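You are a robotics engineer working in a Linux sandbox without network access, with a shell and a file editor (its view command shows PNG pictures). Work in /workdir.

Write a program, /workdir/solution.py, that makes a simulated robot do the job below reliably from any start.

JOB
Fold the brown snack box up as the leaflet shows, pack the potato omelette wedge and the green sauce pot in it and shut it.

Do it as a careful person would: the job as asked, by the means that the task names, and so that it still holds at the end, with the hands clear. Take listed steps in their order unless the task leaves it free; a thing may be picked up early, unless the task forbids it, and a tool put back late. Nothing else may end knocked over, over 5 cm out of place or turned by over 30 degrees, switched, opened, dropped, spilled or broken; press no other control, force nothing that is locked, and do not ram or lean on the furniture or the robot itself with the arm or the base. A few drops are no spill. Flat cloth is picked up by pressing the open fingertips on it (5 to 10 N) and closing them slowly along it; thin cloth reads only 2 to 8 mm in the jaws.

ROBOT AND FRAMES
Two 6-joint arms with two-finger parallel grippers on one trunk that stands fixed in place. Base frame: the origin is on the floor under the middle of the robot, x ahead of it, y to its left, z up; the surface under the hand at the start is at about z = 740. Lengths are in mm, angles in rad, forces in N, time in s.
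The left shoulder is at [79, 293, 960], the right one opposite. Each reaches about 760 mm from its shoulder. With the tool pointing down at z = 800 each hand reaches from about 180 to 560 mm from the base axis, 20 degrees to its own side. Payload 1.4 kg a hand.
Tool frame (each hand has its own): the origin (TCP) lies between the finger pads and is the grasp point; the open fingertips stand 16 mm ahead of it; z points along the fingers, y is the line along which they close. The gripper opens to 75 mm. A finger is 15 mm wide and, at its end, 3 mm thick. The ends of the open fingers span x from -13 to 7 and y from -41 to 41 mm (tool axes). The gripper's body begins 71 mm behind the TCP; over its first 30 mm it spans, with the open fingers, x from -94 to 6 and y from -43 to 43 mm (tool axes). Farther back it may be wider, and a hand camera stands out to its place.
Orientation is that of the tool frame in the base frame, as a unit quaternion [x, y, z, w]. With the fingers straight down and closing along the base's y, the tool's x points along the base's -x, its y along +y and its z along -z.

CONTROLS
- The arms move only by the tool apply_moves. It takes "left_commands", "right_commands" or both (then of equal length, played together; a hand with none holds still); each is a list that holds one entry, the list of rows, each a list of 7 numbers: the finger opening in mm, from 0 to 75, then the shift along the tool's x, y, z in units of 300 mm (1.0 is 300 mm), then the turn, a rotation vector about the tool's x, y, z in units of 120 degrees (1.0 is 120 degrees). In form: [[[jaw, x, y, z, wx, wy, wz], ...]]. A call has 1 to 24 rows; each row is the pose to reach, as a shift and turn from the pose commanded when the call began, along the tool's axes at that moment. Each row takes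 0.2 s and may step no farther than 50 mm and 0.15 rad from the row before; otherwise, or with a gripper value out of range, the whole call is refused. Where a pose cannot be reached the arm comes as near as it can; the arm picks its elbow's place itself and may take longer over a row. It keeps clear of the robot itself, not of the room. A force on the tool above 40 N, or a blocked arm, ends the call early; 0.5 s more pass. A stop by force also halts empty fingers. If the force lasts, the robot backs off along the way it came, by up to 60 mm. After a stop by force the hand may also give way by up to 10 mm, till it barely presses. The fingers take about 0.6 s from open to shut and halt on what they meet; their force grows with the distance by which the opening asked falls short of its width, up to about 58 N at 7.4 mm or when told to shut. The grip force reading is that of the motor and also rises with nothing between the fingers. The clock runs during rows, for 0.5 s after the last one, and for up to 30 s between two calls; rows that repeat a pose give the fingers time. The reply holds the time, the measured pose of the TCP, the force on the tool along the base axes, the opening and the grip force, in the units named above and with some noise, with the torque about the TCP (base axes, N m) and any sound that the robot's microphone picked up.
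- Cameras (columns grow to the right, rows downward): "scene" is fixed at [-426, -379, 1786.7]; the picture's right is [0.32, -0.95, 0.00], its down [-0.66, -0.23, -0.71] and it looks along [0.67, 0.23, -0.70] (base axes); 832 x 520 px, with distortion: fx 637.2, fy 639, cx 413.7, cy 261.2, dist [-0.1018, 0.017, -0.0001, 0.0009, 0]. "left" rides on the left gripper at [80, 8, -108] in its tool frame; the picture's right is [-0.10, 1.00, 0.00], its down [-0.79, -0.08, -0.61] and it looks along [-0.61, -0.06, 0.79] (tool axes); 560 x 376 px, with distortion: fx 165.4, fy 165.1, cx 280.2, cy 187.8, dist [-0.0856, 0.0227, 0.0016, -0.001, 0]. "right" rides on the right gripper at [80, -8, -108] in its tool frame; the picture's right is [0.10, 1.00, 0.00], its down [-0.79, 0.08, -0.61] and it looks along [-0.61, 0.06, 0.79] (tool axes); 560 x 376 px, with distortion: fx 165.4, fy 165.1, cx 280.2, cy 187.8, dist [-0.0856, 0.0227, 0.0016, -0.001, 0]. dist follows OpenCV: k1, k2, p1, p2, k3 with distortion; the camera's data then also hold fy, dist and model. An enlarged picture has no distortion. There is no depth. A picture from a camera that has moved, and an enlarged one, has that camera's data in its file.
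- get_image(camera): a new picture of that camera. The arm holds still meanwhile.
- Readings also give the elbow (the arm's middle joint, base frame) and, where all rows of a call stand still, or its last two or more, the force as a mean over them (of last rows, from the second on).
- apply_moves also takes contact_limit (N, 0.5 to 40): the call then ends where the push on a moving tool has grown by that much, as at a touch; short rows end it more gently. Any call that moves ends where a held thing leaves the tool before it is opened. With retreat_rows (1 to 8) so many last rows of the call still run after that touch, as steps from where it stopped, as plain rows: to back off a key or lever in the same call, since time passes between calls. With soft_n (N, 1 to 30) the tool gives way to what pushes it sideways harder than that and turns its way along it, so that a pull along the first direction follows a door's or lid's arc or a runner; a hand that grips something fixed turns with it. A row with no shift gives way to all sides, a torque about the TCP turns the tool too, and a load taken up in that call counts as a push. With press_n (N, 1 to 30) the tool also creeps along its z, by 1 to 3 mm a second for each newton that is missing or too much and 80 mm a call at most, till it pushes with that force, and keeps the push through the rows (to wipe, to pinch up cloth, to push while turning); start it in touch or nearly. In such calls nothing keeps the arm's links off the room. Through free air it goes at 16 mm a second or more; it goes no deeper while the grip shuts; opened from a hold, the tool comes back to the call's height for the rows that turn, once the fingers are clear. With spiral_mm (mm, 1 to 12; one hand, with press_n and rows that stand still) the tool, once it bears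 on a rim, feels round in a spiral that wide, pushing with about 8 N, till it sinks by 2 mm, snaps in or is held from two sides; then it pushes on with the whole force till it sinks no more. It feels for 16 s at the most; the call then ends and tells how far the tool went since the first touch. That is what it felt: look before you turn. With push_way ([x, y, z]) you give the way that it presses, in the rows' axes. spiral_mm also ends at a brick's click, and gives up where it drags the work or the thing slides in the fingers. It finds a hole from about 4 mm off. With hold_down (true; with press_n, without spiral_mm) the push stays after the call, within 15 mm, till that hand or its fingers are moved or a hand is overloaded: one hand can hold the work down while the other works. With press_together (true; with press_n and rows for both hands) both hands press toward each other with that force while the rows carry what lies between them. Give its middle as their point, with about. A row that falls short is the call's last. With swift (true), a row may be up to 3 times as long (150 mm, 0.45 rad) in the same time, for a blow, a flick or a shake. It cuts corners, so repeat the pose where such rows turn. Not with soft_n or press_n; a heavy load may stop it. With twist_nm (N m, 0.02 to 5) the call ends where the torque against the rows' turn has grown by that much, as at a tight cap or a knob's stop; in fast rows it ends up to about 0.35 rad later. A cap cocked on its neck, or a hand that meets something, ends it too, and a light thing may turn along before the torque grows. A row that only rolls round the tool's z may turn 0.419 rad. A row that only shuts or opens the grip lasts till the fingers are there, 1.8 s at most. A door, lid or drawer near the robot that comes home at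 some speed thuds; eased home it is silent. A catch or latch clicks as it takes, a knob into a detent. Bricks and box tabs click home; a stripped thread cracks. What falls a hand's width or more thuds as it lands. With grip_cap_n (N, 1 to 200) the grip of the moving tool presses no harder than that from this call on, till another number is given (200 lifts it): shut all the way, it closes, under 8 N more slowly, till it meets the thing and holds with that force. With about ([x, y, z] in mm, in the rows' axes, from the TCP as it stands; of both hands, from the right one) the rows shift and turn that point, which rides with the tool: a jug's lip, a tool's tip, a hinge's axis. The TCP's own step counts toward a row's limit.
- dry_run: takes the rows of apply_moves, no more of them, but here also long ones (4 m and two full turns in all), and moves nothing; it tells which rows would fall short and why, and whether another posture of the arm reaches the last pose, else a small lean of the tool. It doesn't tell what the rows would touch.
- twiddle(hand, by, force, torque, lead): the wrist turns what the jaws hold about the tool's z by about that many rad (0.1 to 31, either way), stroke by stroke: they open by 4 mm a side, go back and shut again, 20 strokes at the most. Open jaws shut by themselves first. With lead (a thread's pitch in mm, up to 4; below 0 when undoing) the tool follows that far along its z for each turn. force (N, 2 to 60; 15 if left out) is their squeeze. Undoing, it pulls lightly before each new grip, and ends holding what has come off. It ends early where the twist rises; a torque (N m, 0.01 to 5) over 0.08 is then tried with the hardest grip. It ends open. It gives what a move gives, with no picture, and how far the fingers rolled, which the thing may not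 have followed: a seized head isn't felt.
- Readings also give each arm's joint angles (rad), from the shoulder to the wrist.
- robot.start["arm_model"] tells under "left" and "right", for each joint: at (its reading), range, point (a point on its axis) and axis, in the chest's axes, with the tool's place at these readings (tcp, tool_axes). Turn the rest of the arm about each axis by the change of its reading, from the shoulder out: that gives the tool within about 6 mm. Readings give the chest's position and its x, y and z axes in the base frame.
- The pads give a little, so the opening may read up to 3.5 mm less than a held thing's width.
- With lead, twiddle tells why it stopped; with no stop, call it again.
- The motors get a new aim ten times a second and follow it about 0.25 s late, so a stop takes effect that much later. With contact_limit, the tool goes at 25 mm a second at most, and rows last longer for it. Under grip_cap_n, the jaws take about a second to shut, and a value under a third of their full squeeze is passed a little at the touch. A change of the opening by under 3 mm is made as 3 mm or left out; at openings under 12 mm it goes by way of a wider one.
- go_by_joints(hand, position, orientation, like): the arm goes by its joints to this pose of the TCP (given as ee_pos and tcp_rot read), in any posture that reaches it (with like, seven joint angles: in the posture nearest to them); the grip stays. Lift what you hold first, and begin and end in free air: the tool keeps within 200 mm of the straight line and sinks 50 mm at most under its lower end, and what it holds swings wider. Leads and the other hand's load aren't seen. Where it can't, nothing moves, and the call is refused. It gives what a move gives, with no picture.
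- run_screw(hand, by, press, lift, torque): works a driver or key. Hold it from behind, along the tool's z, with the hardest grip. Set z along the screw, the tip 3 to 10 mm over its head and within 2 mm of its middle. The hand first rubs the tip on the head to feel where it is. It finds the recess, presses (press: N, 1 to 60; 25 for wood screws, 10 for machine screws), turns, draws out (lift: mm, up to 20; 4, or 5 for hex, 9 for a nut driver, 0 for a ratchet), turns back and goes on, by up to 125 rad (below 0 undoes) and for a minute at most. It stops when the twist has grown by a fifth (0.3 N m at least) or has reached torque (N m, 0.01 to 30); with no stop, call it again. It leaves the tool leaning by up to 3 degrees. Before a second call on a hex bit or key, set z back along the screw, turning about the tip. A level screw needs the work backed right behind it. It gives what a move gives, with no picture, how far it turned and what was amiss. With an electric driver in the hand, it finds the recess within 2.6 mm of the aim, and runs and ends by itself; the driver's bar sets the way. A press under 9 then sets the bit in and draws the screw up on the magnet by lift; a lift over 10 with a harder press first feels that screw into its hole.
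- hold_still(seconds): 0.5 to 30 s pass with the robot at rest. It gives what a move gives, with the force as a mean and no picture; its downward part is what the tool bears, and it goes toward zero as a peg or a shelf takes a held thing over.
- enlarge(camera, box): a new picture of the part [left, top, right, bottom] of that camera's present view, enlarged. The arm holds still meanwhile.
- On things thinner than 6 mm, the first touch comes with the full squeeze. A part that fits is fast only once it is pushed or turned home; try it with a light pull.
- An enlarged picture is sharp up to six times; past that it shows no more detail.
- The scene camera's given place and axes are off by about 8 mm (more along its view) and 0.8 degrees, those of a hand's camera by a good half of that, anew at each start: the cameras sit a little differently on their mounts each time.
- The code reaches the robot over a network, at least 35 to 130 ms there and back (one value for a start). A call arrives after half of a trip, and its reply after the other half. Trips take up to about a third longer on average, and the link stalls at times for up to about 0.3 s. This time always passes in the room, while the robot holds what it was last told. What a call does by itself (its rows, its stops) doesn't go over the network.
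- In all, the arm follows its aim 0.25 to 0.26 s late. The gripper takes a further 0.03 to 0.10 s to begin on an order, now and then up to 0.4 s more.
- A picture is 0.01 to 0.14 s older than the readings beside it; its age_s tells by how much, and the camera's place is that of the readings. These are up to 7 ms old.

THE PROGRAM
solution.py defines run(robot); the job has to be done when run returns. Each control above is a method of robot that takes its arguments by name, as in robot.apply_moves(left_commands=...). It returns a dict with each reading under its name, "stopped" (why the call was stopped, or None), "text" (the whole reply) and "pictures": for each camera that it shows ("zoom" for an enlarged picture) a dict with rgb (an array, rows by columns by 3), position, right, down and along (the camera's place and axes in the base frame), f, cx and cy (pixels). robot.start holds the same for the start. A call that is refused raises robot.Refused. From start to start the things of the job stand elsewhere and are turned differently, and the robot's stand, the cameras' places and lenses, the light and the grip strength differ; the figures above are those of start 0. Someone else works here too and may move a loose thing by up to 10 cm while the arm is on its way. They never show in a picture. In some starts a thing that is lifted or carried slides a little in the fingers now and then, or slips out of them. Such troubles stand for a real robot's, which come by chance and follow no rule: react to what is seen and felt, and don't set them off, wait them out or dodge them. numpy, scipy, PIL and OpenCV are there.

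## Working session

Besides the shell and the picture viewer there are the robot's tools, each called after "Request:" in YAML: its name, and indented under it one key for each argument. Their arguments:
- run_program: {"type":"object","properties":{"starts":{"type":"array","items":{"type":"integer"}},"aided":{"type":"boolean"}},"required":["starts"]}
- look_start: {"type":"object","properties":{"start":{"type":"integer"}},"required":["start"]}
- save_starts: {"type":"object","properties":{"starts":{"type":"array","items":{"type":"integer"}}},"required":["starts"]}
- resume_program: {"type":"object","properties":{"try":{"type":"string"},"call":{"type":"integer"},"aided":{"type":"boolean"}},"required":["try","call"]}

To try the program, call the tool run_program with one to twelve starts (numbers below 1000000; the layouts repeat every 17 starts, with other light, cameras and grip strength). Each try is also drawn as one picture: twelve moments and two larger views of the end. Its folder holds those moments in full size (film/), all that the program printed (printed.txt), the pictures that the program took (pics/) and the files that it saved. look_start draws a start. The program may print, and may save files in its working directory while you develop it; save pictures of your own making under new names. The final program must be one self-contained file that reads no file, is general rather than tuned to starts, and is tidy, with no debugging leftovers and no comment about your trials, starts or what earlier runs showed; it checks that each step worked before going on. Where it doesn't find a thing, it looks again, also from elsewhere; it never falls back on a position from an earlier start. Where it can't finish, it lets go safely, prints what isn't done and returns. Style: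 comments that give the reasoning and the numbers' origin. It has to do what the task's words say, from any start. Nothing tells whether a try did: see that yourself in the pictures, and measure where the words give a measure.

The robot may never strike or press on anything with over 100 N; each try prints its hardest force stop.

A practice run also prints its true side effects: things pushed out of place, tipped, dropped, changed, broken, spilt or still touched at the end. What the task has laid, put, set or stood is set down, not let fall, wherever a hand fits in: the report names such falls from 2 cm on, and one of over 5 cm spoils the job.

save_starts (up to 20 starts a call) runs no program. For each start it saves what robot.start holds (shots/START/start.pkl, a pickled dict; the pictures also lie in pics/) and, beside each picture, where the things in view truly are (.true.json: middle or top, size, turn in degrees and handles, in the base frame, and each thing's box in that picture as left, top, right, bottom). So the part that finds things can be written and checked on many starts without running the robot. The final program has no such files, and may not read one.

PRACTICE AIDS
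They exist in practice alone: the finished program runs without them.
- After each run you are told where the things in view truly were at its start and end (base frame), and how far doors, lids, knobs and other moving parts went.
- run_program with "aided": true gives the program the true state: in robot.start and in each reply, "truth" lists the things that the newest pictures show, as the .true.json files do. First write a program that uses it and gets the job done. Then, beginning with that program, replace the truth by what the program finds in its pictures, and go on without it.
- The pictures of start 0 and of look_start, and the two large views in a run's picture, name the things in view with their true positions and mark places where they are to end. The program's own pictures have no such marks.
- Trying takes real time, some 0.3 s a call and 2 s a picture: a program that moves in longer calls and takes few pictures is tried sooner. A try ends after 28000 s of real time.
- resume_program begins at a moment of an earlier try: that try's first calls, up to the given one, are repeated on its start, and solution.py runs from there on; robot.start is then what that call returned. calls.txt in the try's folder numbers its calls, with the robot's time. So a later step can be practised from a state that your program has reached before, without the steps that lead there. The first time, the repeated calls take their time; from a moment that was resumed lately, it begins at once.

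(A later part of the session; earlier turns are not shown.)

Request:
run_program:
  starts: [32,2,3]
  aided: true

```text
start 32: the program ran to its end; ended at 1000 s after 438 calls; force stops 0; side effects: none; picture: runs/049_start32/film.png
truly, at the start (base frame, mm): brown snack box middle [378.0, -58.0, 741.0], turned 154.0 degrees; potato omelette wedge middle [494.0, 197.0, 752.0], turned 100.0 degrees; brown snack box inside top [377.0, -59.0, 742.0], turned 154.0 degrees; green sauce pot middle [610.0, -80.0, 752.0], turned 157.0 degrees; brown snack box back wall middle [336.0, -142.0, 741.0], turned to -0.0 degrees (shut 90.0, open 0.0); brown snack box right ear middle [317.0, 71.0, 741.0], turned to -0.0 degrees (shut 90.0, open 0.0); brown snack box right side wall middle [277.0, -9.0, 741.0], turned to -0.0 degrees (shut 90.0, open 0.0); brown snack box inner wall middle [448.0, 85.0, 741.0], turned to -0.0 degrees (shut 90.0, open 0.0); brown snack box lid middle [297.0, -222.0, 741.0], turned to -0.0 degrees (shut 90.0, open 0.0); brown snack box wall top middle [434.0, 55.0, 741.0], turned to -0.0 degrees (shut 90.0, open 0.0); brown snack box front wall middle [419.0, 25.0, 741.0], turned to -0.0 degrees (shut 90.0, open 0.0); brown snack box left side wall middle [478.0, -108.0, 741.0], turned to -0.0 degrees (shut 90.0, open 0.0); brown snack box lid flap middle [259.0, -298.0, 741.0], turned to 0.0 degrees (shut 90.0, open 0.0); brown snack box left ear middle [517.0, -28.0, 741.0], turned to -0.0 degrees (shut 90.0, open 0.0); leaflet middle [475.0, -439.0, 873.0], turned -132.0 degrees
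truly, at the end (base frame, mm): brown snack box middle [458.0, -42.0, 741.0], turned 154.0 degrees; potato omelette wedge middle [482.0, -57.0, 754.0], turned 170.0 degrees; brown snack box inside top [457.0, -43.0, 742.0], turned 154.0 degrees; green sauce pot middle [419.0, -43.0, 754.0], turned 126.0 degrees; brown snack box lid flap middle [395.0, -169.0, 894.0], turned to 92.2 degrees (shut 90.0, open 0.0); brown snack box lid middle [396.0, -167.0, 831.0], turned to 24.9 degrees (shut 90.0, open 0.0); leaflet middle [475.0, -439.0, 873.0], turned -132.0 degrees; brown snack box back wall middle [419.0, -120.0, 760.0], turned to 37.4 degrees (shut 90.0, open 0.0); brown snack box right ear middle [435.0, 32.0, 772.0], turned to 95.9 degrees (shut 90.0, open 0.0); brown snack box wall top middle [503.0, 49.0, 791.0], turned to 51.7 degrees (shut 90.0, open 0.0); brown snack box right side wall middle [384.0, -6.0, 772.0], turned to 88.6 degrees (shut 90.0, open 0.0); brown snack box inner wall middle [489.0, 22.0, 801.0], turned to 64.1 degrees (shut 90.0, open 0.0); brown snack box left side wall middle [531.0, -78.0, 772.0], turned to 88.7 degrees (shut 90.0, open 0.0)
truly, parts that move: brown snack box back wall turns from 90 (shut) to 0 (open) degrees: -0 at the start, -1 to 95.7 on the way, 37.4 at the end; brown snack box right ear turns from 90 (shut) to 0 (open) degrees: -0 at the start, -38.4 to 161.3 on the way, 95.9 at the end; brown snack box right side wall turns from 90 (shut) to 0 (open) degrees: -0 at the start, -0 to 155.8 on the way, 88.6 at the end; brown snack box inner wall turns from 90 (shut) to 0 (open) degrees: -0 at the start, -0 to 108.7 on the way, 64.1 at the end; brown snack box lid turns from 90 (shut) to 0 (open) degrees: -0 at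 the start, -0.2 to 62 on the way, 24.9 at the end; brown snack box wall top turns from 90 (shut) to 0 (open) degrees: -0 at the start, -0 to 88.1 on the way, 51.7 at the end; brown snack box front wall turns from 90 (shut) to 0 (open) degrees: -0 at the start, -0.2 to 90.5 on the way, 49.4 at the end; brown snack box left side wall turns from 90 (shut) to 0 (open) degrees: -0 at the start, -0 to 157.1 on the way, 88.7 at the end
shut: the flap is not behind the front wall
shut: the box is not where it was
shut: the flap is not behind the front wall
Done.
t1000 n438 prepare,Linner,Lwall+,Fwall+,Lwall-,Fwall-,ear+,ear-,F_front,Lflap,Fflap,raise_lid,packpot,packwedge,shut,!,shut,!,shut,!,None,None

start 2: the program ran to its end; ended at 1395 s after 613 calls; force stops 0; side effects: none; picture: runs/049_start2/film.png
truly, at the start (base frame, mm): brown snack box middle [471.0, -155.0, 741.0], turned -172.0 degrees; potato omelette wedge middle [572.0, 141.0, 752.0], turned 125.0 degrees; brown snack box inside top [471.0, -156.0, 742.0], turned -172.0 degrees; green sauce pot middle [442.0, 67.0, 752.0], turned 43.0 degrees; brown snack box right side wall middle [360.0, -170.0, 741.0], turned to -0.0 degrees (shut 90.0, open 0.0); brown snack box right ear middle [348.0, -82.0, 741.0], turned to -0.0 degrees (shut 90.0, open 0.0); brown snack box back wall middle [484.0, -247.0, 741.0], turned to -0.0 degrees (shut 90.0, open 0.0); brown snack box front wall middle [458.0, -62.0, 741.0], turned to -0.0 degrees (shut 90.0, open 0.0); brown snack box lid middle [496.0, -336.0, 741.0], turned to -0.0 degrees (shut 90.0, open 0.0); brown snack box wall top middle [454.0, -29.0, 741.0], turned to -0.0 degrees (shut 90.0, open 0.0); brown snack box inner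 wall middle [449.0, 3.0, 741.0], turned to -0.0 degrees (shut 90.0, open 0.0); brown snack box left side wall middle [582.0, -139.0, 741.0], turned to -0.0 degrees (shut 90.0, open 0.0); brown snack box lid flap middle [507.0, -420.0, 741.0], turned to 0.0 degrees (shut 90.0, open 0.0); brown snack box left ear middle [569.0, -51.0, 741.0], turned to -0.0 degrees (shut 90.0, open 0.0); raw quail middle [471.0, 728.0, 771.0], turned -87.0 degrees
truly, at the end (base frame, mm): brown snack box middle [520.0, -29.0, 741.0], turned 162.0 degrees; brown snack box back wall middle [501.0, -88.0, 772.0], turned to 90.3 degrees (shut 90.0, open 0.0); brown snack box lid middle [519.0, -32.0, 800.0], turned to 92.3 degrees (shut 90.0, open 0.0); brown snack box right side wall middle [444.0, -4.0, 772.0], turned to 91.1 degrees (shut 90.0, open 0.0); brown snack box wall top middle [539.0, 28.0, 803.0], turned to 84.0 degrees (shut 90.0, open 0.0)
truly, parts that move: brown snack box right side wall turns from 90 (shut) to 0 (open) degrees: -0 at the start, -0 to 152 on the way, 91.1 at the end; brown snack box right ear turns from 90 (shut) to 0 (open) degrees: -0 at the start, -26.1 to 162.9 on the way, 89.7 at the end; brown snack box back wall turns from 90 (shut) to 0 (open) degrees: -0 at the start, -0.7 to 91.4 on the way, 90.3 at the end; brown snack box front wall turns from 90 (shut) to 0 (open) degrees: -0 at the start, -0.1 to 90.5 on the way, 89.6 at the end; brown snack box lid turns from 90 (shut) to 0 (open) degrees: -0 at the start, -0.1 to 92.3 on the way, 92.3 at the end; brown snack box wall top turns from 90 (shut) to 0 (open) degrees: -0 at the start, -0 to 88.3 on the way, 84 at the end; brown snack box inner wall turns from 90 (shut) to 0 (open) degrees: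 -0 at the start, -0 to 106.8 on the way, 95.3 at the end; brown snack box left side wall turns from 90 (shut) to 0 (open) degrees: -0 at the start, -0 to 153.1 on the way, 90.1 at the end
pack wedge: the wedge is not where it was
shut: the flap is not behind the front wall
shut: the wall is not between the fingers
shut: the wall is not between the fingers
shut: the wall is not between the fingers
shut: the flap is not behind the front wall
Done.
t1395 n613 prepare,Linner,Lwall+,Fwall+,Lwall-,Lwall-,Fwall-,ear+,ear-,F_front,Lflap,Fflap,raise_lid,packpot,packwedge,!,packwedge,shut,!,shut,!,shut,!,shut,!,shut,!,None,None

start 3: the program ran to its end; ended at 864 s after 387 calls; force stops 0; side effects: snack box on the floor; picture: runs/049_start3/film.png
truly, at the start (base frame, mm): brown snack box middle [331.0, -57.0, 741.0], turned 120.0 degrees; potato omelette wedge middle [563.0, -10.0, 752.0], turned 91.0 degrees; brown snack box inside top [330.0, -58.0, 742.0], turned 120.0 degrees; green sauce pot middle [393.0, 93.0, 754.0], turned 102.0 degrees; brown snack box back wall middle [250.0, -103.0, 741.0], turned to -0.0 degrees (shut 90.0, open 0.0); brown snack box left side wall middle [386.0, -155.0, 741.0], turned to -0.0 degrees (shut 90.0, open 0.0); brown snack box lid middle [172.0, -147.0, 741.0], turned to 0.0 degrees (shut 90.0, open 0.0); brown snack box front wall middle [412.0, -11.0, 741.0], turned to -0.0 degrees (shut 90.0, open 0.0); brown snack box left ear middle [464.0, -110.0, 741.0], turned to -0.0 degrees (shut 90.0, open 0.0); brown snack box right side wall middle [276.0, 40.0, 741.0], turned to -0.0 degrees (shut 90.0, open 0.0); brown snack box wall top middle [441.0, 5.0, 741.0], turned to 0.0 degrees (shut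 90.0, open 0.0); brown snack box lid flap middle [98.0, -189.0, 741.0], turned to 0.0 degrees (shut 90.0, open 0.0); brown snack box right ear middle [353.0, 84.0, 741.0], turned to -0.0 degrees (shut 90.0, open 0.0); brown snack box inner wall middle [470.0, 22.0, 741.0], turned to 0.0 degrees (shut 90.0, open 0.0); leaflet middle [473.0, -460.0, 873.0], turned -135.0 degrees
truly, at the end (base frame, mm): brown snack box middle [405.0, 821.0, 1.0], turned -22.0 degrees; potato omelette wedge middle [616.0, 65.0, 752.0], turned 91.0 degrees; green sauce pot middle [519.0, 235.0, 752.0], turned -33.0 degrees; leaflet middle [473.0, -460.0, 873.0], turned -135.0 degrees
truly, parts that move: brown snack box back wall turns from 90 (shut) to 0 (open) degrees: -0 at the start, -0.5 to 0.9 on the way, -0.5 at the end; brown snack box left side wall turns from 90 (shut) to 0 (open) degrees: -0 at the start, -0 to 160.2 on the way, 89.8 at the end; brown snack box lid turns from 90 (shut) to 0 (open) degrees: 0 at the start, -0.1 to 0.8 on the way, 0.4 at the end; brown snack box front wall turns from 90 (shut) to 0 (open) degrees: -0 at the start, -0.1 to 90.5 on the way, 88.6 at the end; brown snack box left ear turns from 90 (shut) to 0 (open) degrees: -0 at the start, -55.8 to 161 on the way, 89.6 at the end; brown snack box right side wall turns from 90 (shut) to 0 (open) degrees: -0 at the start, -0 to 154.6 on the way, 89.8 at the end; brown snack box wall top turns from 90 (shut) to 0 (open) degrees: 0 at the start, -0.5 to 53.3 on the way, 37.5 at the end; brown snack box lid flap turns from 90 (shut) to 0 (open) degrees: 0 at the start, 0 to 0.4 on the way, 0.4 at the end
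lift inner: the wedge is not where it was
fold_front: a move fell short (out of reach)
fold_front: the box is not where it was
fold_front: the box is not where it was
fold_front: the box is not where it was
fold_front: no hand can move the box
fold_front: no hand can move the box
fold_front: no hand can move the box
Not done: the box is not folded up, the pot is not packed, the wedge is not packed, the lid is not shut
t864 n387 prepare,Linner,!,Linner,Lwall+,Fwall+,Lwall-,Fwall-,ear+,ear-,F_front,!,F_front,!,F_front,!,F_front,!,F_front,!,F_front,!,F_front,!,F_front
```

```bash
cd /workdir; grep '^==' runs/049_start32/log.txt | cut -c1-220; echo; grep -n '' runs/049_start32/log.txt | tail -90 | cut -d: -f2- | sed 's/  */ /g; s/\. / /g; s/\.]/]/g; s/\[ /[/g; s/ t0]/]/' | cut -c1-190
```

```text
== 0 t0 prepare |  | true 
== 62 t113 lift inner |  | true 
== 72 t144 lift wall+ | inner=9 | true inner=8
== 84 t179 fold wall+ | wall+=10 inner=9 | true wall+=10 inner=8
== 102 t231 lift wall- | wall+=93 ear+=-20 inner=9 | true wall+=93 ear+=-19 inner=8
== 114 t265 fold wall- | wall+=93 wall-=13 ear+=-20 ear-=1 inner=9 | true wall+=92 wall-=14 ear+=-19 inner=8
== 139 t323 fold_ear ear+ | wall+=94 wall-=93 ear+=-20 ear-=-18 inner=9 | true wall+=93 wall-=92 ear+=-19 ear-=-17 inner=8
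== 160 t376 fold_ear ear- | wall+=88 wall-=93 ear+=94 ear-=-18 inner=9 | true wall+=87 wall-=92 ear+=92 ear-=-17 inner=8
== 180 t429 fold_front | wall+=89 wall-=89 ear+=94 ear-=97 inner=9 | true wall+=87 wall-=88 ear+=92 ear-=96 inner=8
== 237 t536 lift flap | wall+=90 wall-=90 ear+=90 ear-=90 front=90 top=88 inner=92 | true wall+=89 wall-=89 ear+=90 ear-=90 front=90 top=87 inner=93 back=-1
== 247 t565 fold flap | wall+=90 wall-=90 ear+=90 ear-=90 front=90 top=88 inner=92 flap=17 | true wall+=89 wall-=89 ear+=90 ear-=90 front=90 top=87 inner=93 back=-1 flap=16
== 266 t619 raise_lid | wall+=91 wall-=90 ear+=90 ear-=90 front=93 top=88 inner=92 flap=100 | true wall+=89 wall-=89 ear+=90 ear-=90 front=90 top=87 inner=93 flap=101
== 309 t734 pack pot | wall+=90 wall-=90 ear+=90 ear-=90 front=94 top=88 inner=92 back=63 lid=6 flap=102 | true wall+=89 wall-=89 ear+=90 ear-=90 front=90 top=84 inner=95 back=65 lid=4 flap=102
== 327 t770 pack wedge | wall+=90 wall-=90 ear+=90 ear-=90 front=94 top=88 inner=92 back=63 lid=6 flap=102 | true wall+=89 wall-=89 ear+=90 ear-=90 front=90 top=84 inner=95 back=65 lid=4 flap=96
== 348 t818 shut | wall+=90 wall-=90 ear+=90 ear-=90 front=94 top=88 inner=92 back=63 lid=6 flap=102 | true wall+=89 wall-=89 ear+=90 ear-=90 front=90 top=84 inner=95 back=65 lid=4 flap=96
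== 384 t886 shut | wall+=90 wall-=89 ear+=90 ear-=90 front=95 top=88 inner=92 back=94 lid=62 flap=87 | true wall+=88 wall-=88 ear+=90 ear-=90 front=90 top=77 inner=103 back=95 lid=43 flap=82
== 405 t930 shut | wall+=90 wall-=89 ear+=90 ear-=90 front=95 top=88 inner=92 back=94 lid=62 flap=88 | true wall+=86 wall-=86 ear+=88 ear-=88 front=52 top=47 inner=60 back=49 lid=30 flap=84
== 438 t1000 None | wall+=92 wall-=89 ear+=90 ear-=89 front=93 top=88 inner=92 back=92 lid=87 flap=75 | true wall+=89 wall-=89 ear+=92 ear-=96 front=49 top=52 inner=64 back=37 lid=25 flap=92
== 438 t1000 None | wall+=92 wall-=89 ear+=90 ear-=89 front=93 top=88 inner=92 back=92 lid=87 flap=75 | true wall+=89 wall-=89 ear+=92 ear-=96 front=49 top=52 inner=64 back=37 lid=25 flap=92

 276 see [] 1 186/209 [447.7 -93.9 -44.4] [439 -94 -44] 
 277 grip_wall l [-36 57 29] err [-1 -3 -1] jaw 6 | inner=95 [437 -96 -44]
 278 raise_lid l [-37 57 28] err [-2 -3 -2] jaw 6 | [437 -97 -44]
 280 see [] 1 143/162 [445.4 -96.7 -44.2] [437 -97 -44] 
 281 raise_lid r [-2 -236 29] err [-2 -1 -3] jaw 2 | flap=100 [437 -97 -44]
 282 raise_lid r [-1 -215 99] err [-1 -2 -1] jaw 2 | back=18 lid=5 flap=90 [437 -97 -44 t1]
 283 raise_lid r [1 -206 126] err [1 1 1] jaw 30 | back=14 flap=91 [436 -97 -44]
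 287 see ['back', 'lid', 'flap'] 2 397/439 [446.3 -97.4 -44.5] [436 -97 -44] 
 289 see [] 1 150/181 [447.1 -96 -44.2] [437 -97 -44] 
 291 raise_lid r [-0 -53 100] err [-0 -4 -2] jaw 0 | back=92 lid=10 [439 -96 -43 t1]
 292 raise_lid r [2 -100 119] err [2 -1 -3] jaw 0 | [439 -96 -43]
 296 see ['back', 'lid', 'flap'] 2 284/355 [448.3 -94.9 -44 ] [439 -96 -43] 
 298 see [] 1 111/123 [446 -96.2 -43.7] [439 -96 -43] 
 299 raise_lid r [2 -66 154] err [2 1 -2] jaw 0 | back=65 lid=4 flap=102 [439 -96 -43]
 301 raise_lid r [1 -1 214] err [1 -0 1] jaw 0 | [439 -96 -43]
 302 let_go l [-35 60 29] err [-0 -2 -1] jaw 30 | top=84 [439 -96 -43]
 303 withdraw l [-58 41 101] err [-2 -1 -4] jaw 30 | [439 -96 -43]
 309 see ['back', 'lid', 'flap'] 2 560/641 [447.4 -96.4 -43.6] [439 -96 -43] 
== 309 t734 pack pot | wall+=90 wall-=90 ear+=90 ear-=90 front=94 top=88 inner=92 back=63 lid=6 flap=102 | true wall+=89 wall-=89 ear+=90 ear-=90 front=90 top=84 inner=95 back=65 lid=4 flap=
 312 pot 0.80 [619 -81.5 0 ] (array([610., -80., 752]), 157)
 313 take_up r [119 139 42] err [-0 0 0] jaw 75 | [439 -96 -43]
 314 pot 0.71 [619 -81.5 0 ] (array([610., -80., 752]), 157)
 315 take_up r [119 137 7] err [-1 -2 -0] jaw 75 | [439 -96 -43]
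 316 take_up r [119 137 6] err [-1 -1 -1] jaw 60 | [439 -96 -43]
 317 take_up r [119 137 5] err [-1 -1 -2] jaw 52 | [439 -96 -43]
 318 take_up r [119 134 99] err [-1 -4 -8] jaw 52 | [439 -96 -43]
 320 see [] 1 193/248 [447.7 -96.2 -43.9] [439 -96 -43] {'front': '94/90'} 
 321 set_down r [-24 -15 27] err [-1 -3 -1] jaw 51 | [439 -96 -43]
 322 set_down r [-24 -14 7] err [-1 -2 -1] jaw 51 | [438 -96 -43]
 323 release_load r [-24 -15 7] err [-1 -2 -1] jaw 62 | [438 -94 -44]
 324 release_load r [-23 -11 106] err [1 1 -2] jaw 62 | flap=96 [438 -94 -44]
 327 see [] 1 163/209 [447.6 -93.6 -44 ] [438 -94 -44] {'front': '94/90', 'flap': '102/96'} 
 327 pot 0.86 [410.1 -84.6 0 ] (array([403., -84., 754]), 113)
== 327 t770 pack wedge | wall+=90 wall-=90 ear+=90 ear-=90 front=94 top=88 inner=92 back=63 lid=6 flap=102 | true wall+=89 wall-=89 ear+=90 ear-=90 front=90 top=84 inner=95 back=65 lid=4 fla
 331 wedge 0.83 [502 204.5 99 ] (array([494., 197., 752]), 100)
 332 take_up l [-168 249 43] err [-3 1 1] jaw 65 | [438 -94 -44]
 333 wedge 0.85 [502 206 99] (array([494., 197., 752]), 100)
 334 take_up l [-169 249 8] err [-2 -0 -0] jaw 65 | [438 -94 -44]
 335 take_up l [-170 247 5] err [-4 -2 -3] jaw 49 | [438 -94 -44]
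 336 take_up l [-169 248 5] err [-3 -1 -3] jaw 44 | [438 -94 -44]
 337 take_up l [-168 249 104] err [-1 0 -3] jaw 44 | [438 -94 -44]
 340 see [] 1 135/180 [449.2 -92.3 -45.2] [438 -94 -44] {'front': '94/90', 'flap': '102/96'} 
 341 set_down l [27 11 26] err [-5 1 -4] jaw 44 | [438 -94 -44]
 342 set_down l [27 11 6] err [-5 1 -2] jaw 44 | [438 -94 -44]
 343 release_load l [27 10 6] err [-5 0 -2] jaw 54 | [438 -94 -44]
 344 release_load l [31 9 106] err [-1 -1 -2] jaw 54 | [438 -94 -44]
 348 see [] 1 155/199 [447.4 -93.5 -44.3] [438 -94 -44] {'front': '94/90', 'flap': '102/96'} 
 348 wedge 0.63 [478.9 -99.5 165 ] (array([477., -101., 754]), 164)
== 348 t818 shut | wall+=90 wall-=90 ear+=90 ear-=90 front=94 top=88 inner=92 back=63 lid=6 flap=102 | true wall+=89 wall-=89 ear+=90 ear-=90 front=90 top=84 inner=95 back=65 lid=4 flap=96
 plan left room 9 cpu 0 z[0.4 -0.6 -0.7]x[0.3 -0.6 0.7] z[0 0.6 -0.8]x[-1 0 0]
 352 see [] 1 143/201 [446.9 -94.8 -44 ] [438 -94 -44] {'flap': '102/96'} 
 353 shut l [-3 65 42] err [-3 -1 -8] jaw 0 | [436 -97 -43]
 355 see [] 1 82/156 [446.4 -94.8 -43.4] [436 -97 -43] {'front': '94/90', 'flap': '102/96'} 
 356 shut r [-3 -22 103] err [-3 -8 -5] jaw 0 | back=93 ear-=91 lid=36 ear+=91 [440 -91 -44]
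 357 shut l [-2 52 99] err [-2 5 -11] jaw 0 | flap=107 [442 -90 -43]
 358 shut r [3 9 97] err [3 7 16] jaw 0 | back=94 inner=101 lid=44 top=78 flap=120 [459 -75 -39]
 358 shut l [-2 59 67] err [-2 3 -5] jaw 0 | [459 -75 -39]
 359 shut l [-22 101 105] err [-0 7 -8] jaw 0 | lid=42 flap=66 [459 -68 -35]
 364 see ['lid', 'flap'] 2 77/391 [572.7 -159.8 -56 ] [459 -68 -34] {'inner': '92/102', 'lid': '64/42', 'top': '88/77', 'front': '95/90', 'flap': '64/82'} 
 RECOVER
 365 let_go l [-275 23 66] err [-1 -2 -0] jaw 0 | wall-=88 inner=102 top=77 flap=82 [459 -68 -34]
 366 withdraw l [-302 10 136] err [-2 -1 -5] jaw 0 | [459 -68 -34]
 367 let_go r [-124 -58 93] err [-0 10 12] jaw 0 | back=95 lid=43 [459 -68 -34]
 368 withdraw r [-124 -67 160] err [0 0 -1] jaw 0 | [459 -68 -34]
 384 see [] 6 949/1341 [470.1 -68.4 -34.4] [459 -68 -34] {'inner': '92/103', 'lid': '62/43', 'top': '88/77', 'front': '95/90', 'flap': '87/82'} 
== 384 t886 shut | wall+=90 wall-=89 ear+=90 ear-=90 front=95 top=88 inner=92 back=94 lid=62 flap=87 | true wall+=88 wall-=88 ear+=90 ear-=90 front=90 top=77 inner=103 back=95 lid=43 flap=82
 387 see [] 1 84/131 [465.2 -37.2 -27.8] [457 -38 -27] {'inner': '92/103', 'top': '88/76', 'front': '95/90', 'flap': '87/96'} 
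 RECOVER
 388 let_go r [-5 39 100] err [4 1 10] jaw 50 | ear-=88 wall-=87 inner=60 lid=60 top=47 front=52 wall+=87 ear+=88 [458 -38 -26]
 389 withdraw r [-6 36 168] err [3 -2 -2] jaw 50 | back=49 lid=30 flap=84 [458 -37 -26]
 405 see [] 6 440/1354 [467.2 -42 -26.8] [458 -37 -26] {'back': '94/49', 'inner': '92/60', 'lid': '62/30', 'top': '88/47', 'front': '95/52'} 
== 405 t930 shut | wall+=90 wall-=89 ear+=90 ear-=90 front=95 top=88 inner=92 back=94 lid=62 flap=88 | true wall+=86 wall-=86 ear+=88 ear-=88 front=52 top=47 inner=60 back=49 lid=30 flap=84
 plan left room 2 cpu 10 z[0.4 -0.6 -0.7]x[-0.9 -0.5 0 ] z[0.3 0.5 -0.8]x[-0.9 0.5 -0 ]
 407 see [] 1 43/206 [465.3 -42.3 -26.4] [458 -37 -26] {'back': '94/49', 'inner': '92/60', 'lid': '62/30', 'top': '88/47', 'front': '95/52'} 
 408 shut l [2 66 63] err [2 -0 13] jaw 0 | ear-=104 wall-=89 inner=63 top=51 front=61 wall+=89 ear+=104 [458 -42 -26]
 410 see [] 1 50/173 [466.9 -41.7 -26.3] [458 -42 -26] {'back': '94/49', 'ear-': '90/104', 'inner': '92/63', 'lid': '62/30', 'top': '88/51', 'front': '94/61', 'ear+': '90/104'} 
 411 shut r [1 -7 93] err [1 -3 -2] jaw 0 | back=35 flap=123 [458 -42 -26]
 412 shut l [-2 54 115] err [-2 -1 -2] jaw 0 | ear-=96 inner=64 front=49 ear+=92 [458 -42 -26]
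 413 shut r [1 0 80] err [1 -1 -2] jaw 0 | flap=134 [458 -42 -26]
 413 shut l [-2 56 69] err [-2 1 1] jaw 0 | [458 -42 -26]
 414 shut l [-24 93 105] err [-2 1 -5] jaw 0 | lid=26 flap=115 [458 -42 -26]
 418 see ['lid', 'flap'] 2 188/437 [465.3 -46.1 -26.5] [458 -42 -26] {'back': '91/37', 'ear-': '90/96', 'inner': '92/64', 'lid': '88/26', 'top': '88/52', 'front': '94/49', 'flap': '71/102'} 
 RECOVER
 419 let_go l [-111 190 49] err [-3 -0 -1] jaw 0 | back=37 flap=102 [458 -42 -26]
 420 withdraw l [-107 190 131] err [0 0 1] jaw 0 | [458 -42 -26]
 421 let_go r [1 6 81] err [1 -0 -1] jaw 0 | [458 -42 -26]
 422 withdraw r [0 5 161] err [1 -0 -1] jaw 0 | lid=25 flap=92 [458 -42 -26]
 438 see [] 6 965/1575 [479.7 -19.4 -26.7] [458 -42 -26] {'back': '92/37', 'ear-': '89/96', 'inner': '92/64', 'lid': '87/25', 'top': '88/52', 'front': '93/49', 'flap': '75/92'} 
== 438 t1000 None | wall+=92 wall-=89 ear+=90 ear-=89 front=93 top=88 inner=92 back=92 lid=87 flap=75 | true wall+=89 wall-=89 ear+=92 ear-=96 front=49 top=52 inner=64 back=37 lid=25 flap=92
== 438 t1000 None | wall+=92 wall-=89 ear+=90 ear-=89 front=93 top=88 inner=92 back=92 lid=87 flap=75 | true wall+=89 wall-=89 ear+=92 ear-=96 front=49 top=52 inner=64 back=37 lid=25 flap=92
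```

View /workdir/runs/049_start32/film.png

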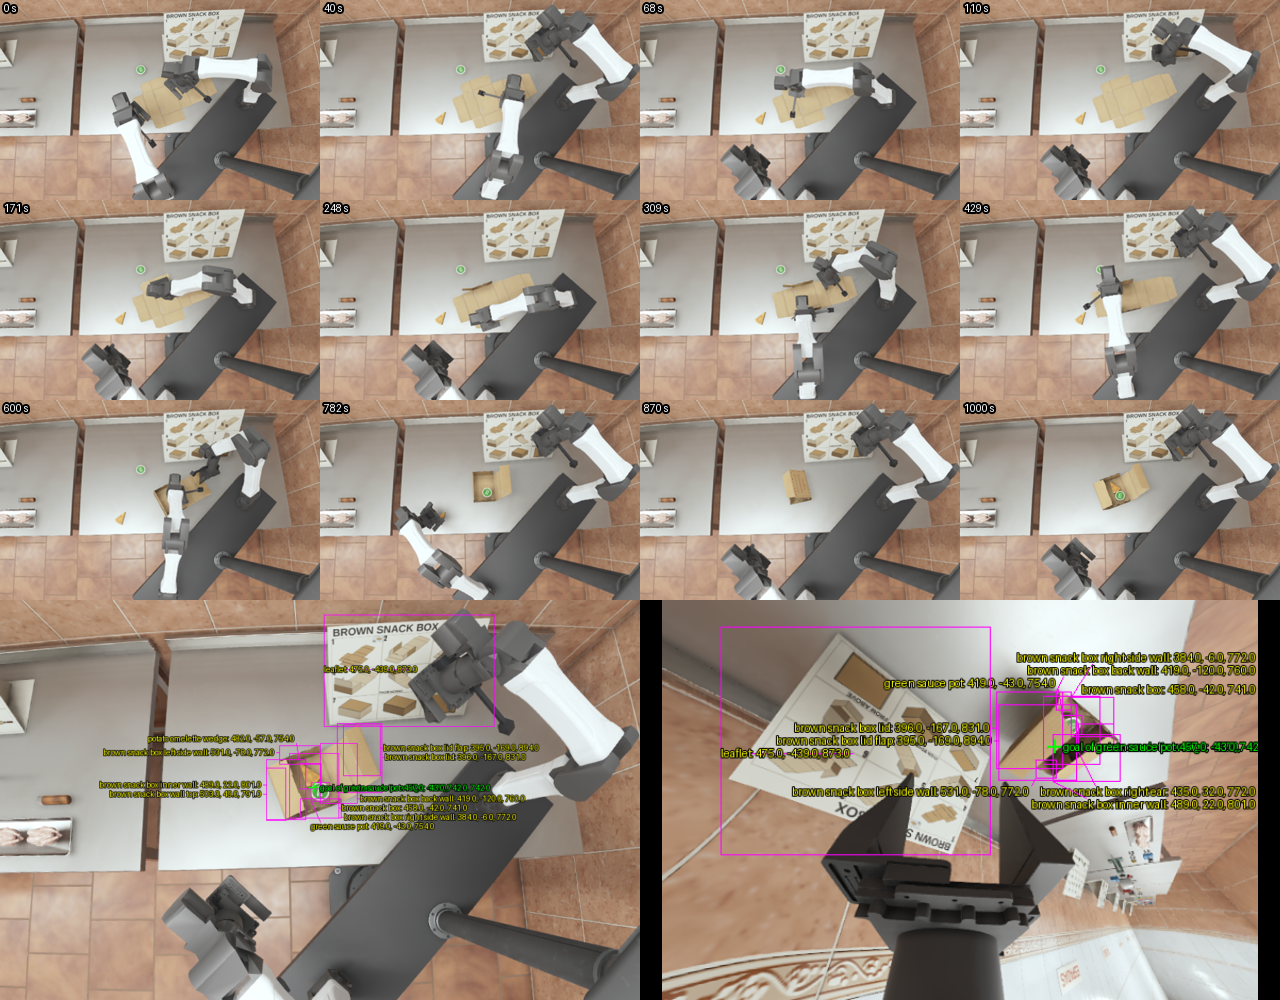

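```bash
cd /workdir; grep '^==' runs/049_start2/log.txt | sed 's/|.*| true/|/' | cut -c1-140; n=$(grep -m1 '^== .* shut' runs/049_start2/log.txt | cut -d' ' -f2); ./lg 049_start2 $n 700 150 | head -70
```

```text
== 0 t0 prepare | 
== 62 t112 lift inner | 
== 98 t195 lift wall+ | inner=7
== 122 t258 fold wall+ | wall+=9 inner=7
== 169 t372 lift wall- | wall+=90 ear+=-12 inner=7
== 186 t410 lift wall- | wall+=90 wall-=6 ear+=-12 inner=7
== 197 t445 fold wall- | wall+=90 wall-=11 ear+=-12 inner=7
== 218 t502 fold_ear ear+ | wall+=90 wall-=90 ear+=-12 ear-=-11 inner=7
== 245 t570 fold_ear ear- | wall+=88 wall-=90 ear+=94 ear-=-11 inner=7
== 272 t631 fold_front | wall+=88 wall-=88 ear+=94 ear-=97 inner=7
== 330 t746 lift flap | wall+=90 wall-=90 ear+=90 ear-=90 front=90 top=87 inner=92
== 340 t774 fold flap | wall+=90 wall-=90 ear+=90 ear-=90 front=90 top=87 inner=92 flap=12
== 365 t837 raise_lid | wall+=90 wall-=90 ear+=90 ear-=90 front=90 top=86 inner=93 flap=100
== 409 t962 pack pot | wall+=90 wall-=90 ear+=90 ear-=90 front=90 top=84 inner=95 back=63 lid=8 flap=99
== 428 t1006 pack wedge | wall+=90 wall-=90 ear+=90 ear-=90 front=90 top=84 inner=95 back=63 lid=8 flap=99
== 451 t1045 pack wedge | wall+=90 wall-=90 ear+=90 ear-=90 front=90 top=84 inner=95 back=63 lid=8 flap=99
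== 469 t1086 shut | wall+=90 wall-=90 ear+=90 ear-=90 front=90 top=84 inner=95 back=63 lid=8 flap=99
== 506 t1161 shut | wall+=90 wall-=90 ear+=90 ear-=90 front=90 top=84 inner=95 back=91 lid=65 flap=104
== 531 t1214 shut | wall+=90 wall-=90 ear+=90 ear-=90 front=90 top=84 inner=95 back=90 lid=91 flap=100
== 553 t1265 shut | wall+=90 wall-=91 ear+=90 ear-=90 front=90 top=84 inner=95 back=90 lid=92 flap=99
== 578 t1319 shut | wall+=90 wall-=91 ear+=90 ear-=90 front=90 top=84 inner=95 back=90 lid=92 flap=99
== 613 t1395 None | wall+=90 wall-=91 ear+=90 ear-=90 front=90 top=84 inner=95 back=90 lid=92 flap=99
== 613 t1395 None | wall+=90 wall-=91 ear+=90 ear-=90 front=90 top=84 inner=95 back=90 lid=92 flap=99
 469 see [] 1 172/194 [499.6 -91.1 -31.6] [499 -91 -31] 
 469 wedge 0.74 [531.1 -92.6 180 ] (array([542., -91., 754]), 179)
== 469 t1086 shut | wall+=92 wall-=91 ear+=90 ear-=90 front=91 top=88 inner=92 back=61 lid=10 flap=99
 plan left room 8 cpu 0 z[0.4 -0.6 -0.7]x[-0.1 -0.8 0.6] z[0.3 0.5 -0.8]x[-0.9 0.5 -0 ]
 473 see [] 1 130/139 [499.3 -93.6 -31.1] [499 -91 -31] 
 474 shut l [-3 65 45] err [-3 -1 -5] jaw 0 | [498 -93 -30]
 476 see [] 1 77/109 [498.7 -95.1 -31.3] [498 -93 -30] 
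 477 shut r [1 -21 109] err [1 -5 -1] jaw 0 | back=91 lid=38 [498 -93 -31 t7]
 478 shut l [-0 50 108] err [-0 0 -4] jaw 0 | flap=109 [500 -87 -32]
 479 shut r [1 2 86] err [1 1 5] jaw 0 | lid=65 flap=119 [503 -84 -32]
 479 shut l [1 58 73] err [1 2 2] jaw 0 | [503 -84 -32]
 480 shut l [-23 94 106] err [-1 1 -7] jaw 0 | flap=104 [503 -84 -32]
 485 see ['lid', 'flap'] 2 378/425 [502.7 -87 -32.5] [503 -84 -32] {'flap': '90/104'} 
 RECOVER
 486 let_go l [-157 49 129] err [-1 -1 -1] jaw 0 | [503 -84 -32]
 487 withdraw l [-205 18 184] err [-1 -1 -2] jaw 0 | [503 -84 -32]
 488 let_go r [2 -6 87] err [1 2 5] jaw 0 | [504 -83 -32]
 489 withdraw r [4 -36 156] err [1 1 -0] jaw 0 | [504 -83 -32]
 506 see [] 6 1269/1341 [504.8 -85.3 -32.5] [504 -83 -32] {'flap': '90/104'} 
== 506 t1161 shut | wall+=92 wall-=91 ear+=90 ear-=90 front=91 top=88 inner=92 back=91 lid=65 flap=90
 509 see [] 1 70/131 [504.4 -75.4 -34.7] [506 -75 -35] {'lid': '65/70', 'flap': '90/103'} 
 ! 510 stopped in row 6 (right hand): the held thing left the tool; the commanded pose is now the measured one
 511 grip_wall r [-29 67 65] err [6 7 35] jaw 0 | back=90 lid=91 flap=100 [520 -67 -31]
 RECOVER
 512 let_go r [-29 67 65] err [6 7 35] jaw 0 | [520 -67 -31]
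 513 withdraw r [-50 85 107] err [2 1 3] jaw 0 | [520 -66 -31]
 531 see [] 6 903/1236 [520.7 -69.1 -32 ] [520 -66 -31] {'lid': '65/91', 'flap': '90/100'} 
== 531 t1214 shut | wall+=92 wall-=91 ear+=90 ear-=90 front=91 top=88 inner=92 back=91 lid=65 flap=90
 534 see [] 1 88/150 [519.4 -69.3 -31.6] [520 -66 -31] {'lid': '65/91', 'flap': '90/100'} 
 535 grip_wall r [-30 66 65] err [5 7 35] jaw 0 | wall-=91 lid=92 [531 -61 -30 t1]
 RECOVER
 536 let_go r [-30 66 65] err [5 7 35] jaw 0 | [531 -61 -30]
 537 withdraw r [-82 85 92] err [2 -1 5] jaw 0 | [530 -59 -32]
 553 see [] 6 893/1237 [530 -62.4 -31.9] [530 -59 -32] {'lid': '65/92', 'flap': '90/99'} 
== 553 t1265 shut | wall+=92 wall-=91 ear+=90 ear-=90 front=92 top=88 inner=92 back=91 lid=65 flap=90
 556 see [] 1 84/151 [528.6 -62.4 -32.2] [530 -59 -32] {'lid': '65/92', 'flap': '90/99'} 
 ! 557 stopped in row 5 (right hand): the held thing left the tool; the commanded pose is now the measured one
 558 grip_wall r [-29 71 66] err [6 11 36] jaw 0 | [538 -55 -35]
 RECOVER
 559 let_go r [-29 71 66] err [6 11 36] jaw 0 | [538 -55 -35]
 560 withdraw r [-104 57 64] err [8 1 11] jaw 0 | [522 -28 -19]
 578 see [] 6 991/1319 [521.8 -28.8 -18.1] [521 -26 -18] {'lid': '65/92', 'flap': '90/99'} 
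== 578 t1319 shut | wall+=92 wall-=91 ear+=90 ear-=90 front=92 top=88 inner=92 back=91 lid=65 flap=90
 plan left room 5 cpu 10 z[0.4 -0.6 -0.7]x[-0.9 -0.5 0 ] z[0 0.7 -0.7]x[-0 -0.7 -0.7]
 580 see [] 1 162/196 [520.2 -29.6 -18.3] [521 -26 -18] {'lid': '65/92', 'flap': '90/99'} 
 581 shut l [-1 65 47] err [-1 -1 -3] jaw 0 | [520 -29 -18]
 583 see [] 1 1/99 [520.8 -29.6 -18.3] [520 -29 -18] {'lid': '65/92', 'flap': '90/99'} 
 584 shut r [-1 -4 86] err [-1 -1 -6] jaw 0 | [520 -29 -18]
 585 shut l [-1 53 112] err [-1 -1 -4] jaw 0 | [520 -29 -18]
 586 shut r [-4 -1 80] err [-4 -2 -3] jaw 0 | [520 -29 -18]
 586 shut l [0 56 70] err [0 1 1] jaw 0 | [520 -29 -18]
 587 shut l [-23 94 105] err [-1 1 -5] jaw 0 | [520 -29 -18]
 592 see ['lid', 'flap'] 2 460/466 [520.3 -32.3 -18.2] [520 -29 -18] {'flap': '81/99'} 
 RECOVER
 593 let_go l [-156 67 129] err [1 2 -1] jaw 0 | [520 -29 -18]
 594 withdraw l [-177 44 203] err [-1 1 -1] jaw 0 | [520 -29 -18]
 595 let_go r [-5 2 79] err [-4 -2 -4] jaw 0 | [520 -29 -18]
 596 withdraw r [1 4 159] err [1 1 -4] jaw 0 | [520 -29 -18]
 613 see [] 6 1406/1433 [521 -31.2 -18.1] [520 -29 -18] {'flap': '81/99'} 
== 613 t1395 None | wall+=92 wall-=90 ear+=90 ear-=90 front=91 top=88 inner=92 back=91 lid=89 flap=81
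== 613 t1395 None | wall+=92 wall-=90 ear+=90 ear-=90 front=91 top=88 inner=92 back=91 lid=89 flap=81
```

```bash
cd /workdir; grep '^==' runs/049_start3/log.txt | sed 's/|.*| true/|/' | cut -c1-140 | head -14; n=$(grep -m1 '^== .* fold_front' runs/049_start3/log.txt | cut -d' ' -f2); ./lg 049_start3 $n 700 170 | head -50
```

```text
== 0 t0 prepare | 
== 59 t108 lift inner | 
== 96 t182 lift inner | 
== 117 t243 lift wall+ | inner=17
== 128 t271 fold wall+ | wall+=9 inner=17
== 147 t323 lift wall- | wall+=94 ear+=-27 inner=17
== 165 t367 fold wall- | wall+=93 wall-=10 ear+=-27 inner=17
== 190 t427 fold_ear ear+ | wall+=94 wall-=91 ear+=-27 ear-=-15 inner=17
== 211 t480 fold_ear ear- | wall+=88 wall-=91 ear+=96 ear-=-15 inner=17
== 231 t534 fold_front | wall+=88 wall-=88 ear+=96 ear-=97 inner=17
== 280 t636 fold_front | wall+=90 wall-=90 ear+=90 ear-=90 front=89 top=38 inner=113
== 299 t673 fold_front | wall+=90 wall-=90 ear+=90 ear-=90 front=89 top=38 inner=113
== 326 t734 fold_front | wall+=90 wall-=90 ear+=90 ear-=90 front=89 top=38 inner=113
== 345 t770 fold_front | wall+=90 wall-=90 ear+=90 ear-=90 front=89 top=38 inner=113
 231 see ['wall-', 'ear-'] 2 393/407 [396.5 -60.9 -31 ] [386 -59 -31] 
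== 231 t534 fold_front | wall+=90 wall-=89 ear+=97 ear-=99 top=1 inner=17
 233 see [] 1 173/182 [397.1 -61.3 -31.1] [386 -59 -31] 
 234 grip_wall l [-84 -10 27] err [-2 -0 -4] jaw 1 | wall-=89 [384 -58 -31]
 235 tow l [-98 -3 26] err [-2 -0 -5] jaw 1 | [380 -29 -20]
 236 let_go l [-84 -9 27] err [-3 2 -4] jaw 30 | [381 -28 -19]
 237 withdraw l [-83 -10 109] err [1 1 -2] jaw 30 | [381 -28 -19]
 238 see [] 1 172/183 [391.9 -30.3 -19.6] [381 -28 -19] 
 plan left room 3 cpu 6 z[0 -0.7 -0.7]x[-1 0 -0] z[-0.3 0.6 -0.8]x[0.4 -0.7 -0.6] z[-0.2 0.5 -0.9]x[0 -0.9 -0.5]
 242 see [] 1 108/117 [391.6 -29.4 -19.5] [381 -28 -19] 
 243 press r [-2 -50 2] err [-2 -5 -3] jaw 50 | [381 -27 -19]
 245 see [] 1 193/206 [393.6 -27.8 -19.2] [381 -27 -19] 
 246 fold_front l [-38 176 1] err [-3 -1 -3] jaw 0 | [381 -27 -19]
 247 fold_front l [-38 123 78] err [-3 -3 -2] jaw 51 | front=50 top=9 inner=33 [381 -27 -19]
 248 fold_front l [-36 57 82] err [-1 -6 2] jaw 51 | front=90 top=14 inner=48 [381 -27 -19]
 249 fold_front l [-32 57 37] err [3 -10 6] jaw 26 | wall+=90 ear+=90 ear-=90 inner=141 [381 -27 -19]
 250 fold_front l [-31 56 36] err [4 -3 5] jaw 13 | top=29 inner=135 [382 -27 -19]
 251 fold_front l [-32 59 36] err [3 -1 4] jaw 5 | top=52 inner=127 [382 -27 -19]
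 252 let_up r [-5 -50 9] err [-4 -3 -4] jaw 50 | top=53 [382 -27 -19]
 253 withdraw r [-7 -77 84] err [0 -0 -3] jaw 50 | inner=126 [382 -27 -19]
 RECOVER
 255 let_go l [-32 58 32] err [-1 -1 -4] jaw 21 | front=89 top=40 inner=117 [384 -21 -20]
 256 withdraw l [-58 56 103] err [-3 -3 -10] jaw 22 | inner=116 [357 -4 -14 t17]
 257 let_go r [27 -24 122] err [-2 1 -3] jaw 0 | [357 -5 -14 t17]
 258 withdraw r [41 -46 196] err [1 1 -5] jaw 0 | [357 -5 -14 t17]
 ! 263 None heard: thud, thud
 276 see [] 6 18/539 [261.1 79.5 -64.2] [405 821 158] {'top': '54/38', 'inner': '126/113'} 
 276 wedge 0.61 [620 68 90] (array([616., 65., 752]), 91)
 276 pot 0.53 [528 232 0] (array([519., 235., 752]), -33)
 276 see ['front', 'inner'] 6 13/547 [260.2 80.3 -66.1] [405 821 158] {'top': '54/38', 'inner': '124/113'} 
 280 see ['front', 'inner'] 2 0/187 [260.2 80.3 -66.1] [405 821 158] {'front': '100/89', 'top': '54/38', 'inner': '124/113'} 
== 280 t636 fold_front | wall+=90 wall-=89 ear+=90 ear-=90 front=100 top=54 inner=124
 282 see [] 1 39/145 [155.6 132 -39.1] [405 821 158] {'front': '94/89', 'top': '54/38', 'inner': '124/113'} 
 RECOVER
 283 let_go r [170 -43 90] err [-0 -1 -0] jaw 50 | top=38 inner=113 [405 821 158]
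 284 withdraw r [199 -53 164] err [1 -0 -1] jaw 50 | [405 821 158]
 299 see [] 6 0/260 [155.6 132 -39.1] [405 821 158] {'front': '94/89', 'top': '54/38', 'inner': '124/113'} 
 299 wedge 0.62 [620 68 90] (array([616., 65., 752]), 91)
 299 pot 0.53 [528 232 0] (array([519., 235., 752]), -33)
== 299 t673 fold_front | wall+=89 wall-=89 ear+=90 ear-=90 front=94 top=54 inner=124
 301 see [] 1 1/43 [155.6 132.3 -39.2] [405 821 158] {'front': '94/89', 'top': '54/38', 'inner': '124/113'} 
 302 grip_wall l [79 13 27] err [-3 -2 -3] jaw 0 | [405 821 158]
 303 tow l [316 -17 35] err [2 -1 5] jaw 0 | [405 821 158]
 304 let_go l [77 13 32] err [1 -1 1] jaw 30 | [405 821 158]
 305 withdraw l [21 -0 84] err [-0 -0 -3] jaw 30 | [405 821 158]
 306 see [] 1 4/151 [321.3 -20.4 -49.7] [405 821 158] {'front': '95/89', 'top': '54/38', 'inner': '124/113'} 
 plan left room 12 cpu 11 z[0.5 -0 -0.8]x[-0.8 0 -0.5] z[-0.5 0.5 -0.8]x[0.5 -0.5 -0.6] z[-0.3 0.3 -0.9]x[0 -0.9 -0.3]
 309 see [] 1 15/63 [478.2 -128 -49.8] [405 821 158] {'front': '95/89', 'top': '54/38', 'inner': '125/113'} 
 RECOVER
 310 let_go r [-183 -98 78] err [0 -2 -2] jaw 66 | [405 821 158]
```

```bash
cd /workdir; ls runs/049_start3 | head -30 | tr '\n' ' '; grep -n -E '^ *25[2-6]\b' runs/049_start3/calls.txt | cut -c1-700; cat src/x_drag.py; cat src/dry.py | head -60
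```

```text
calls.txt film film.png log.txt pics printed.txt rec.pkl solution.py state0.pkl state117.pkl state128.pkl state147.pkl state165.pkl state190.pkl state211.pkl state231.pkl state280.pkl state299.pkl state326.pkl state345.pkl state359.pkl state373.pkl state387.pkl state59.pkl state96.pkl 252:252 588.8 s apply_moves
253:253 590.2 s apply_moves
254:254 592.1 s apply_moves
255:255 593.7 s apply_moves
256:256 595.1 s apply_moves
def finish(s):
    arm=s.arms[1]; s.go_home(s.arms[0]); mid=flat(s.box)[2]-5
    for spot,roll,force,jaw,R,n,lean_ in [((0,0),90,14,75,15,2,0),((0,0),90,8,75,15,2,0),((0,0),90,22,75,15,2,0),((0,-93),90,14,75,15,2,0),((0,-267),90,14,75,0,0,0),((0,-267),90,14,75,15,1,0),((0,-267),90,8,75,15,1,0),
        ((112,0),0,14,75,0,0,0),((112,0),0,14,75,15,1,0),((112,89),45,14,55,0,0,0),((112,89),45,14,55,15,1,0),((0,-93),90,14,75,15,2,2),((0,-93),90,14,75,15,2,-2),((0,-93),90,14,75,15,2,20)]:
        opts=[above([*spot,0],pointing(r)@turn(y=lean_),CARD) for r in (roll,roll+180)]; T=max(opts,key=lambda T:min(arm.posture(s.box@T)[1],s.room(arm,(s.box@T)[None],jaw)[0]))
        try:
            s.press(arm,[shift(T,75*UP),T],jaw,force); b=s.robot.T['box']; y0=b['yaw']; sign=-1 if flat(s.box)[2]>mid else 1
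            T0=arm.aim; t0=arm.tips(); g=inv(s.box)@t0; path=[]; f=.35*force; c=T0[:3,3] if n else s.box[:3,3]
            for k in np.linspace(0,1,12*max(n,1)+1):
                a=360*n*k; d=np.array([cosd(a),sind(a),0]); t=np.cross(UP,d) if n else sign*unit(np.cross(UP,T0[:3,3]-c))
                path.append((shift(about(c,rad(15*sign*k)*UP)@T0,R*(d-X_WAY)),jaw,f*t-force*UP))
            tr=[]
            for p in (path[:len(path)//4+1],path[len(path)//4+1:]):
                s.go(arm,p,step=9,twist=.04,hold=2); tr.append((np.array(s.robot.T['box']['centre'])-b['centre'])[:2]); tr.append((arm.tips()-t0)[:2,3])
            t=arm.tips()
            log('EXP',spot,roll,force,jaw,R,n,lean_,'cmd',15*sign,'hand %.1f'%(flat(t)[2]-flat(t0)[2]),'box %.1f'%((s.robot.T['box']['yaw']-y0+180)%360-180),'box/hand',*np.round(tr))
            s.box=on_table(*flat(t@inv(g))); s.doubt(BOX_PART,[6,6,8]); s.go(arm,[(arm.aim,jaw,-.6*force*UP)],hold=0); s.let_up(arm); s.follow([s.snap(arm)]); s.travel(arm,s.box@shift(T,140*UP)); s.follow([s.snap(arm)],3)
        except Setback as e: log('EXP fail',spot,roll,e); s.hands_off()
# offline: the whole job on a kinematic stand-in, with every step assumed to work
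import sys,time,pickle,traceback
for f in ('a_geo','b_arm','c_room','d_eyes','e_strokes','f_hands','g_job'): exec(compile(open(f+'.py').read(),f+'.py','exec'))
from scipy.spatial.transform import Rotation
np.set_printoptions(precision=1,suppress=True,linewidth=200)
LAY=pickle.load(open('lay40.pkl','rb')); VERB=int(__import__('os').environ.get('V',0))
class Fake:
    def __init__(s,k):
        s.start=pickle.load(open(f'../shots/{k}/start.pkl','rb')); s.o=dict(s.start,text=''); s.a={h:Arm(h,s.start) for h in HANDS}; s.n=0; s.t=0; s.pics=0
    def apply_moves(s,**kw):
        s.n+=1; s.o=dict(s.o,stopped=None,text='heard click click'); s.t+=.6+.2*len(kw.get('left_commands',kw.get('right_commands'))[0])
        for h in HANDS:
            if h+'_commands' in kw:
                r=kw[h+'_commands'][0][-1]; a=s.g.arms[h=='right']; T=a.nominal(a.q_aim)[0]@inv(TIP)
                s.o[h+'_ee_pos']=T[:3,3].tolist(); s.o[h+'_tcp_rot']=Rotation.from_matrix(T[:3,:3]).as_quat().tolist()
                if 'grip_cap_n' in kw: s.w={8:52,4:41 if 'take_up' in [f.name for f in traceback.extract_stack()] else 6,25:6,15:2}.get(kw['grip_cap_n'],0),h
                s.o[h+'_opening']=max(r[0],s.w[0] if s.w[1]==h else 0); s.o[h+'_joint angles']=np.insert(a.q_aim,2,0).tolist()
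        return s.o
    w=0,''
    class Refused(Exception): pass
    def go_by_joints(s,**k): return s.o
    def hold_still(s,seconds): s.t+=seconds; return s.o
class Stuck(Exception): pass
class Dry(Job):
    def snap(s,arm): s.robot.pics+=1; return arm.view.moved(arm.aim)
    def follow(s,*a): pass
    def measure(s,views,ranges):
        K=sum(s.telling(v,list(ranges)) for v in views)+np.eye(len(ranges))/64
        if VERB or np.diag(np.linalg.inv(K)).max()>9: print('  view',list(ranges),len(views),np.sqrt(np.diag(np.linalg.inv(K))).round(2).tolist())
    def prepare(s):
        for arm in sorted(s.arms,key=lambda arm:-arm.side*arm.aim[1,3]): s.travel(arm,s.raised(arm,arm.q[0]),75); s.go_home(arm)
        s.__dict__.update(pickle.loads(pickle.dumps(LAY[s.k]))); s.log=[]; s.prepared=True
        for a in s.arms: a.view=View(s.robot.start['pictures'][a.name],Arm(a.name,s.robot.start),a); a.view.arm=a
    def recover(s):
        if not s.log[-1].startswith('rake'): raise Stuck('setback')
        s.set_back=False
    def rake(s,name): s.log.append('rake'+name[0]); super().rake(name)
    def find_thing(s,name,v,mid,*a): s.things[name]=shift(s.things[name],2*(mid-s.things[name][:3,3])*(sys._getframe(1).f_code.co_name=='rake'))
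    def tow(s,*a): super().tow(*a); s.log.append('t')
    def drag(s,goal): super().drag(goal); s.log.append('D'+str(flat(s.box).round().astype(int).tolist()).replace(' ',''))
    def park(s,name,b): super().park(name,b); s.log.append(f'P{name[0]}'+str(flat(s.things[name])[:2].round().astype(int).tolist()).replace(' ',''))
    def arrange(s,*d):
        t=time.time(); p=super().arrange(*d); f=sys._getframe(1); s.log.append(f"{f.f_code.co_name.replace('fold_','')}{f.f_locals.get('name','')[-2:]}:{p.arm.name[0].upper()}{p.room:.0f}"+(f'({time.time()-t:.0f}s)' if time.time()-t>6 else '')); return p
    def take_up(s,arm,name,grip,h): s.log.append(f'{name}:{arm.name[0].upper()}{lean(grip):.0f}'); super().take_up(arm,name,grip,h)
def agreement(v,e,grid): return np.where(grid[...,0]*(1 if abs(G.edge[0][1])>.3 else 0)+grid[...,1]>(940 if abs(G.edge[0][1])>.3 else 330),1,-1).astype('f4')
if __name__=='__main__':
  for k in sys.argv[1:]:
    t=time.time(); r=Fake(int(k)); G=r.g=Dry(r); G.k=int(k)
    try: G.work(); end=G.not_done() or 'OK'
    except Stuck as e: end='STUCK '+str(e)
    except Exception: traceback.print_exc(); end='ERR'
    print(k,end,flat(LAY[G.k]['box']).round(),'calls',r.n,'pics',r.pics,'sim',round(r.t),'cpu',round(time.time()-t),'\n   ',*G.log,flush=True)
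```

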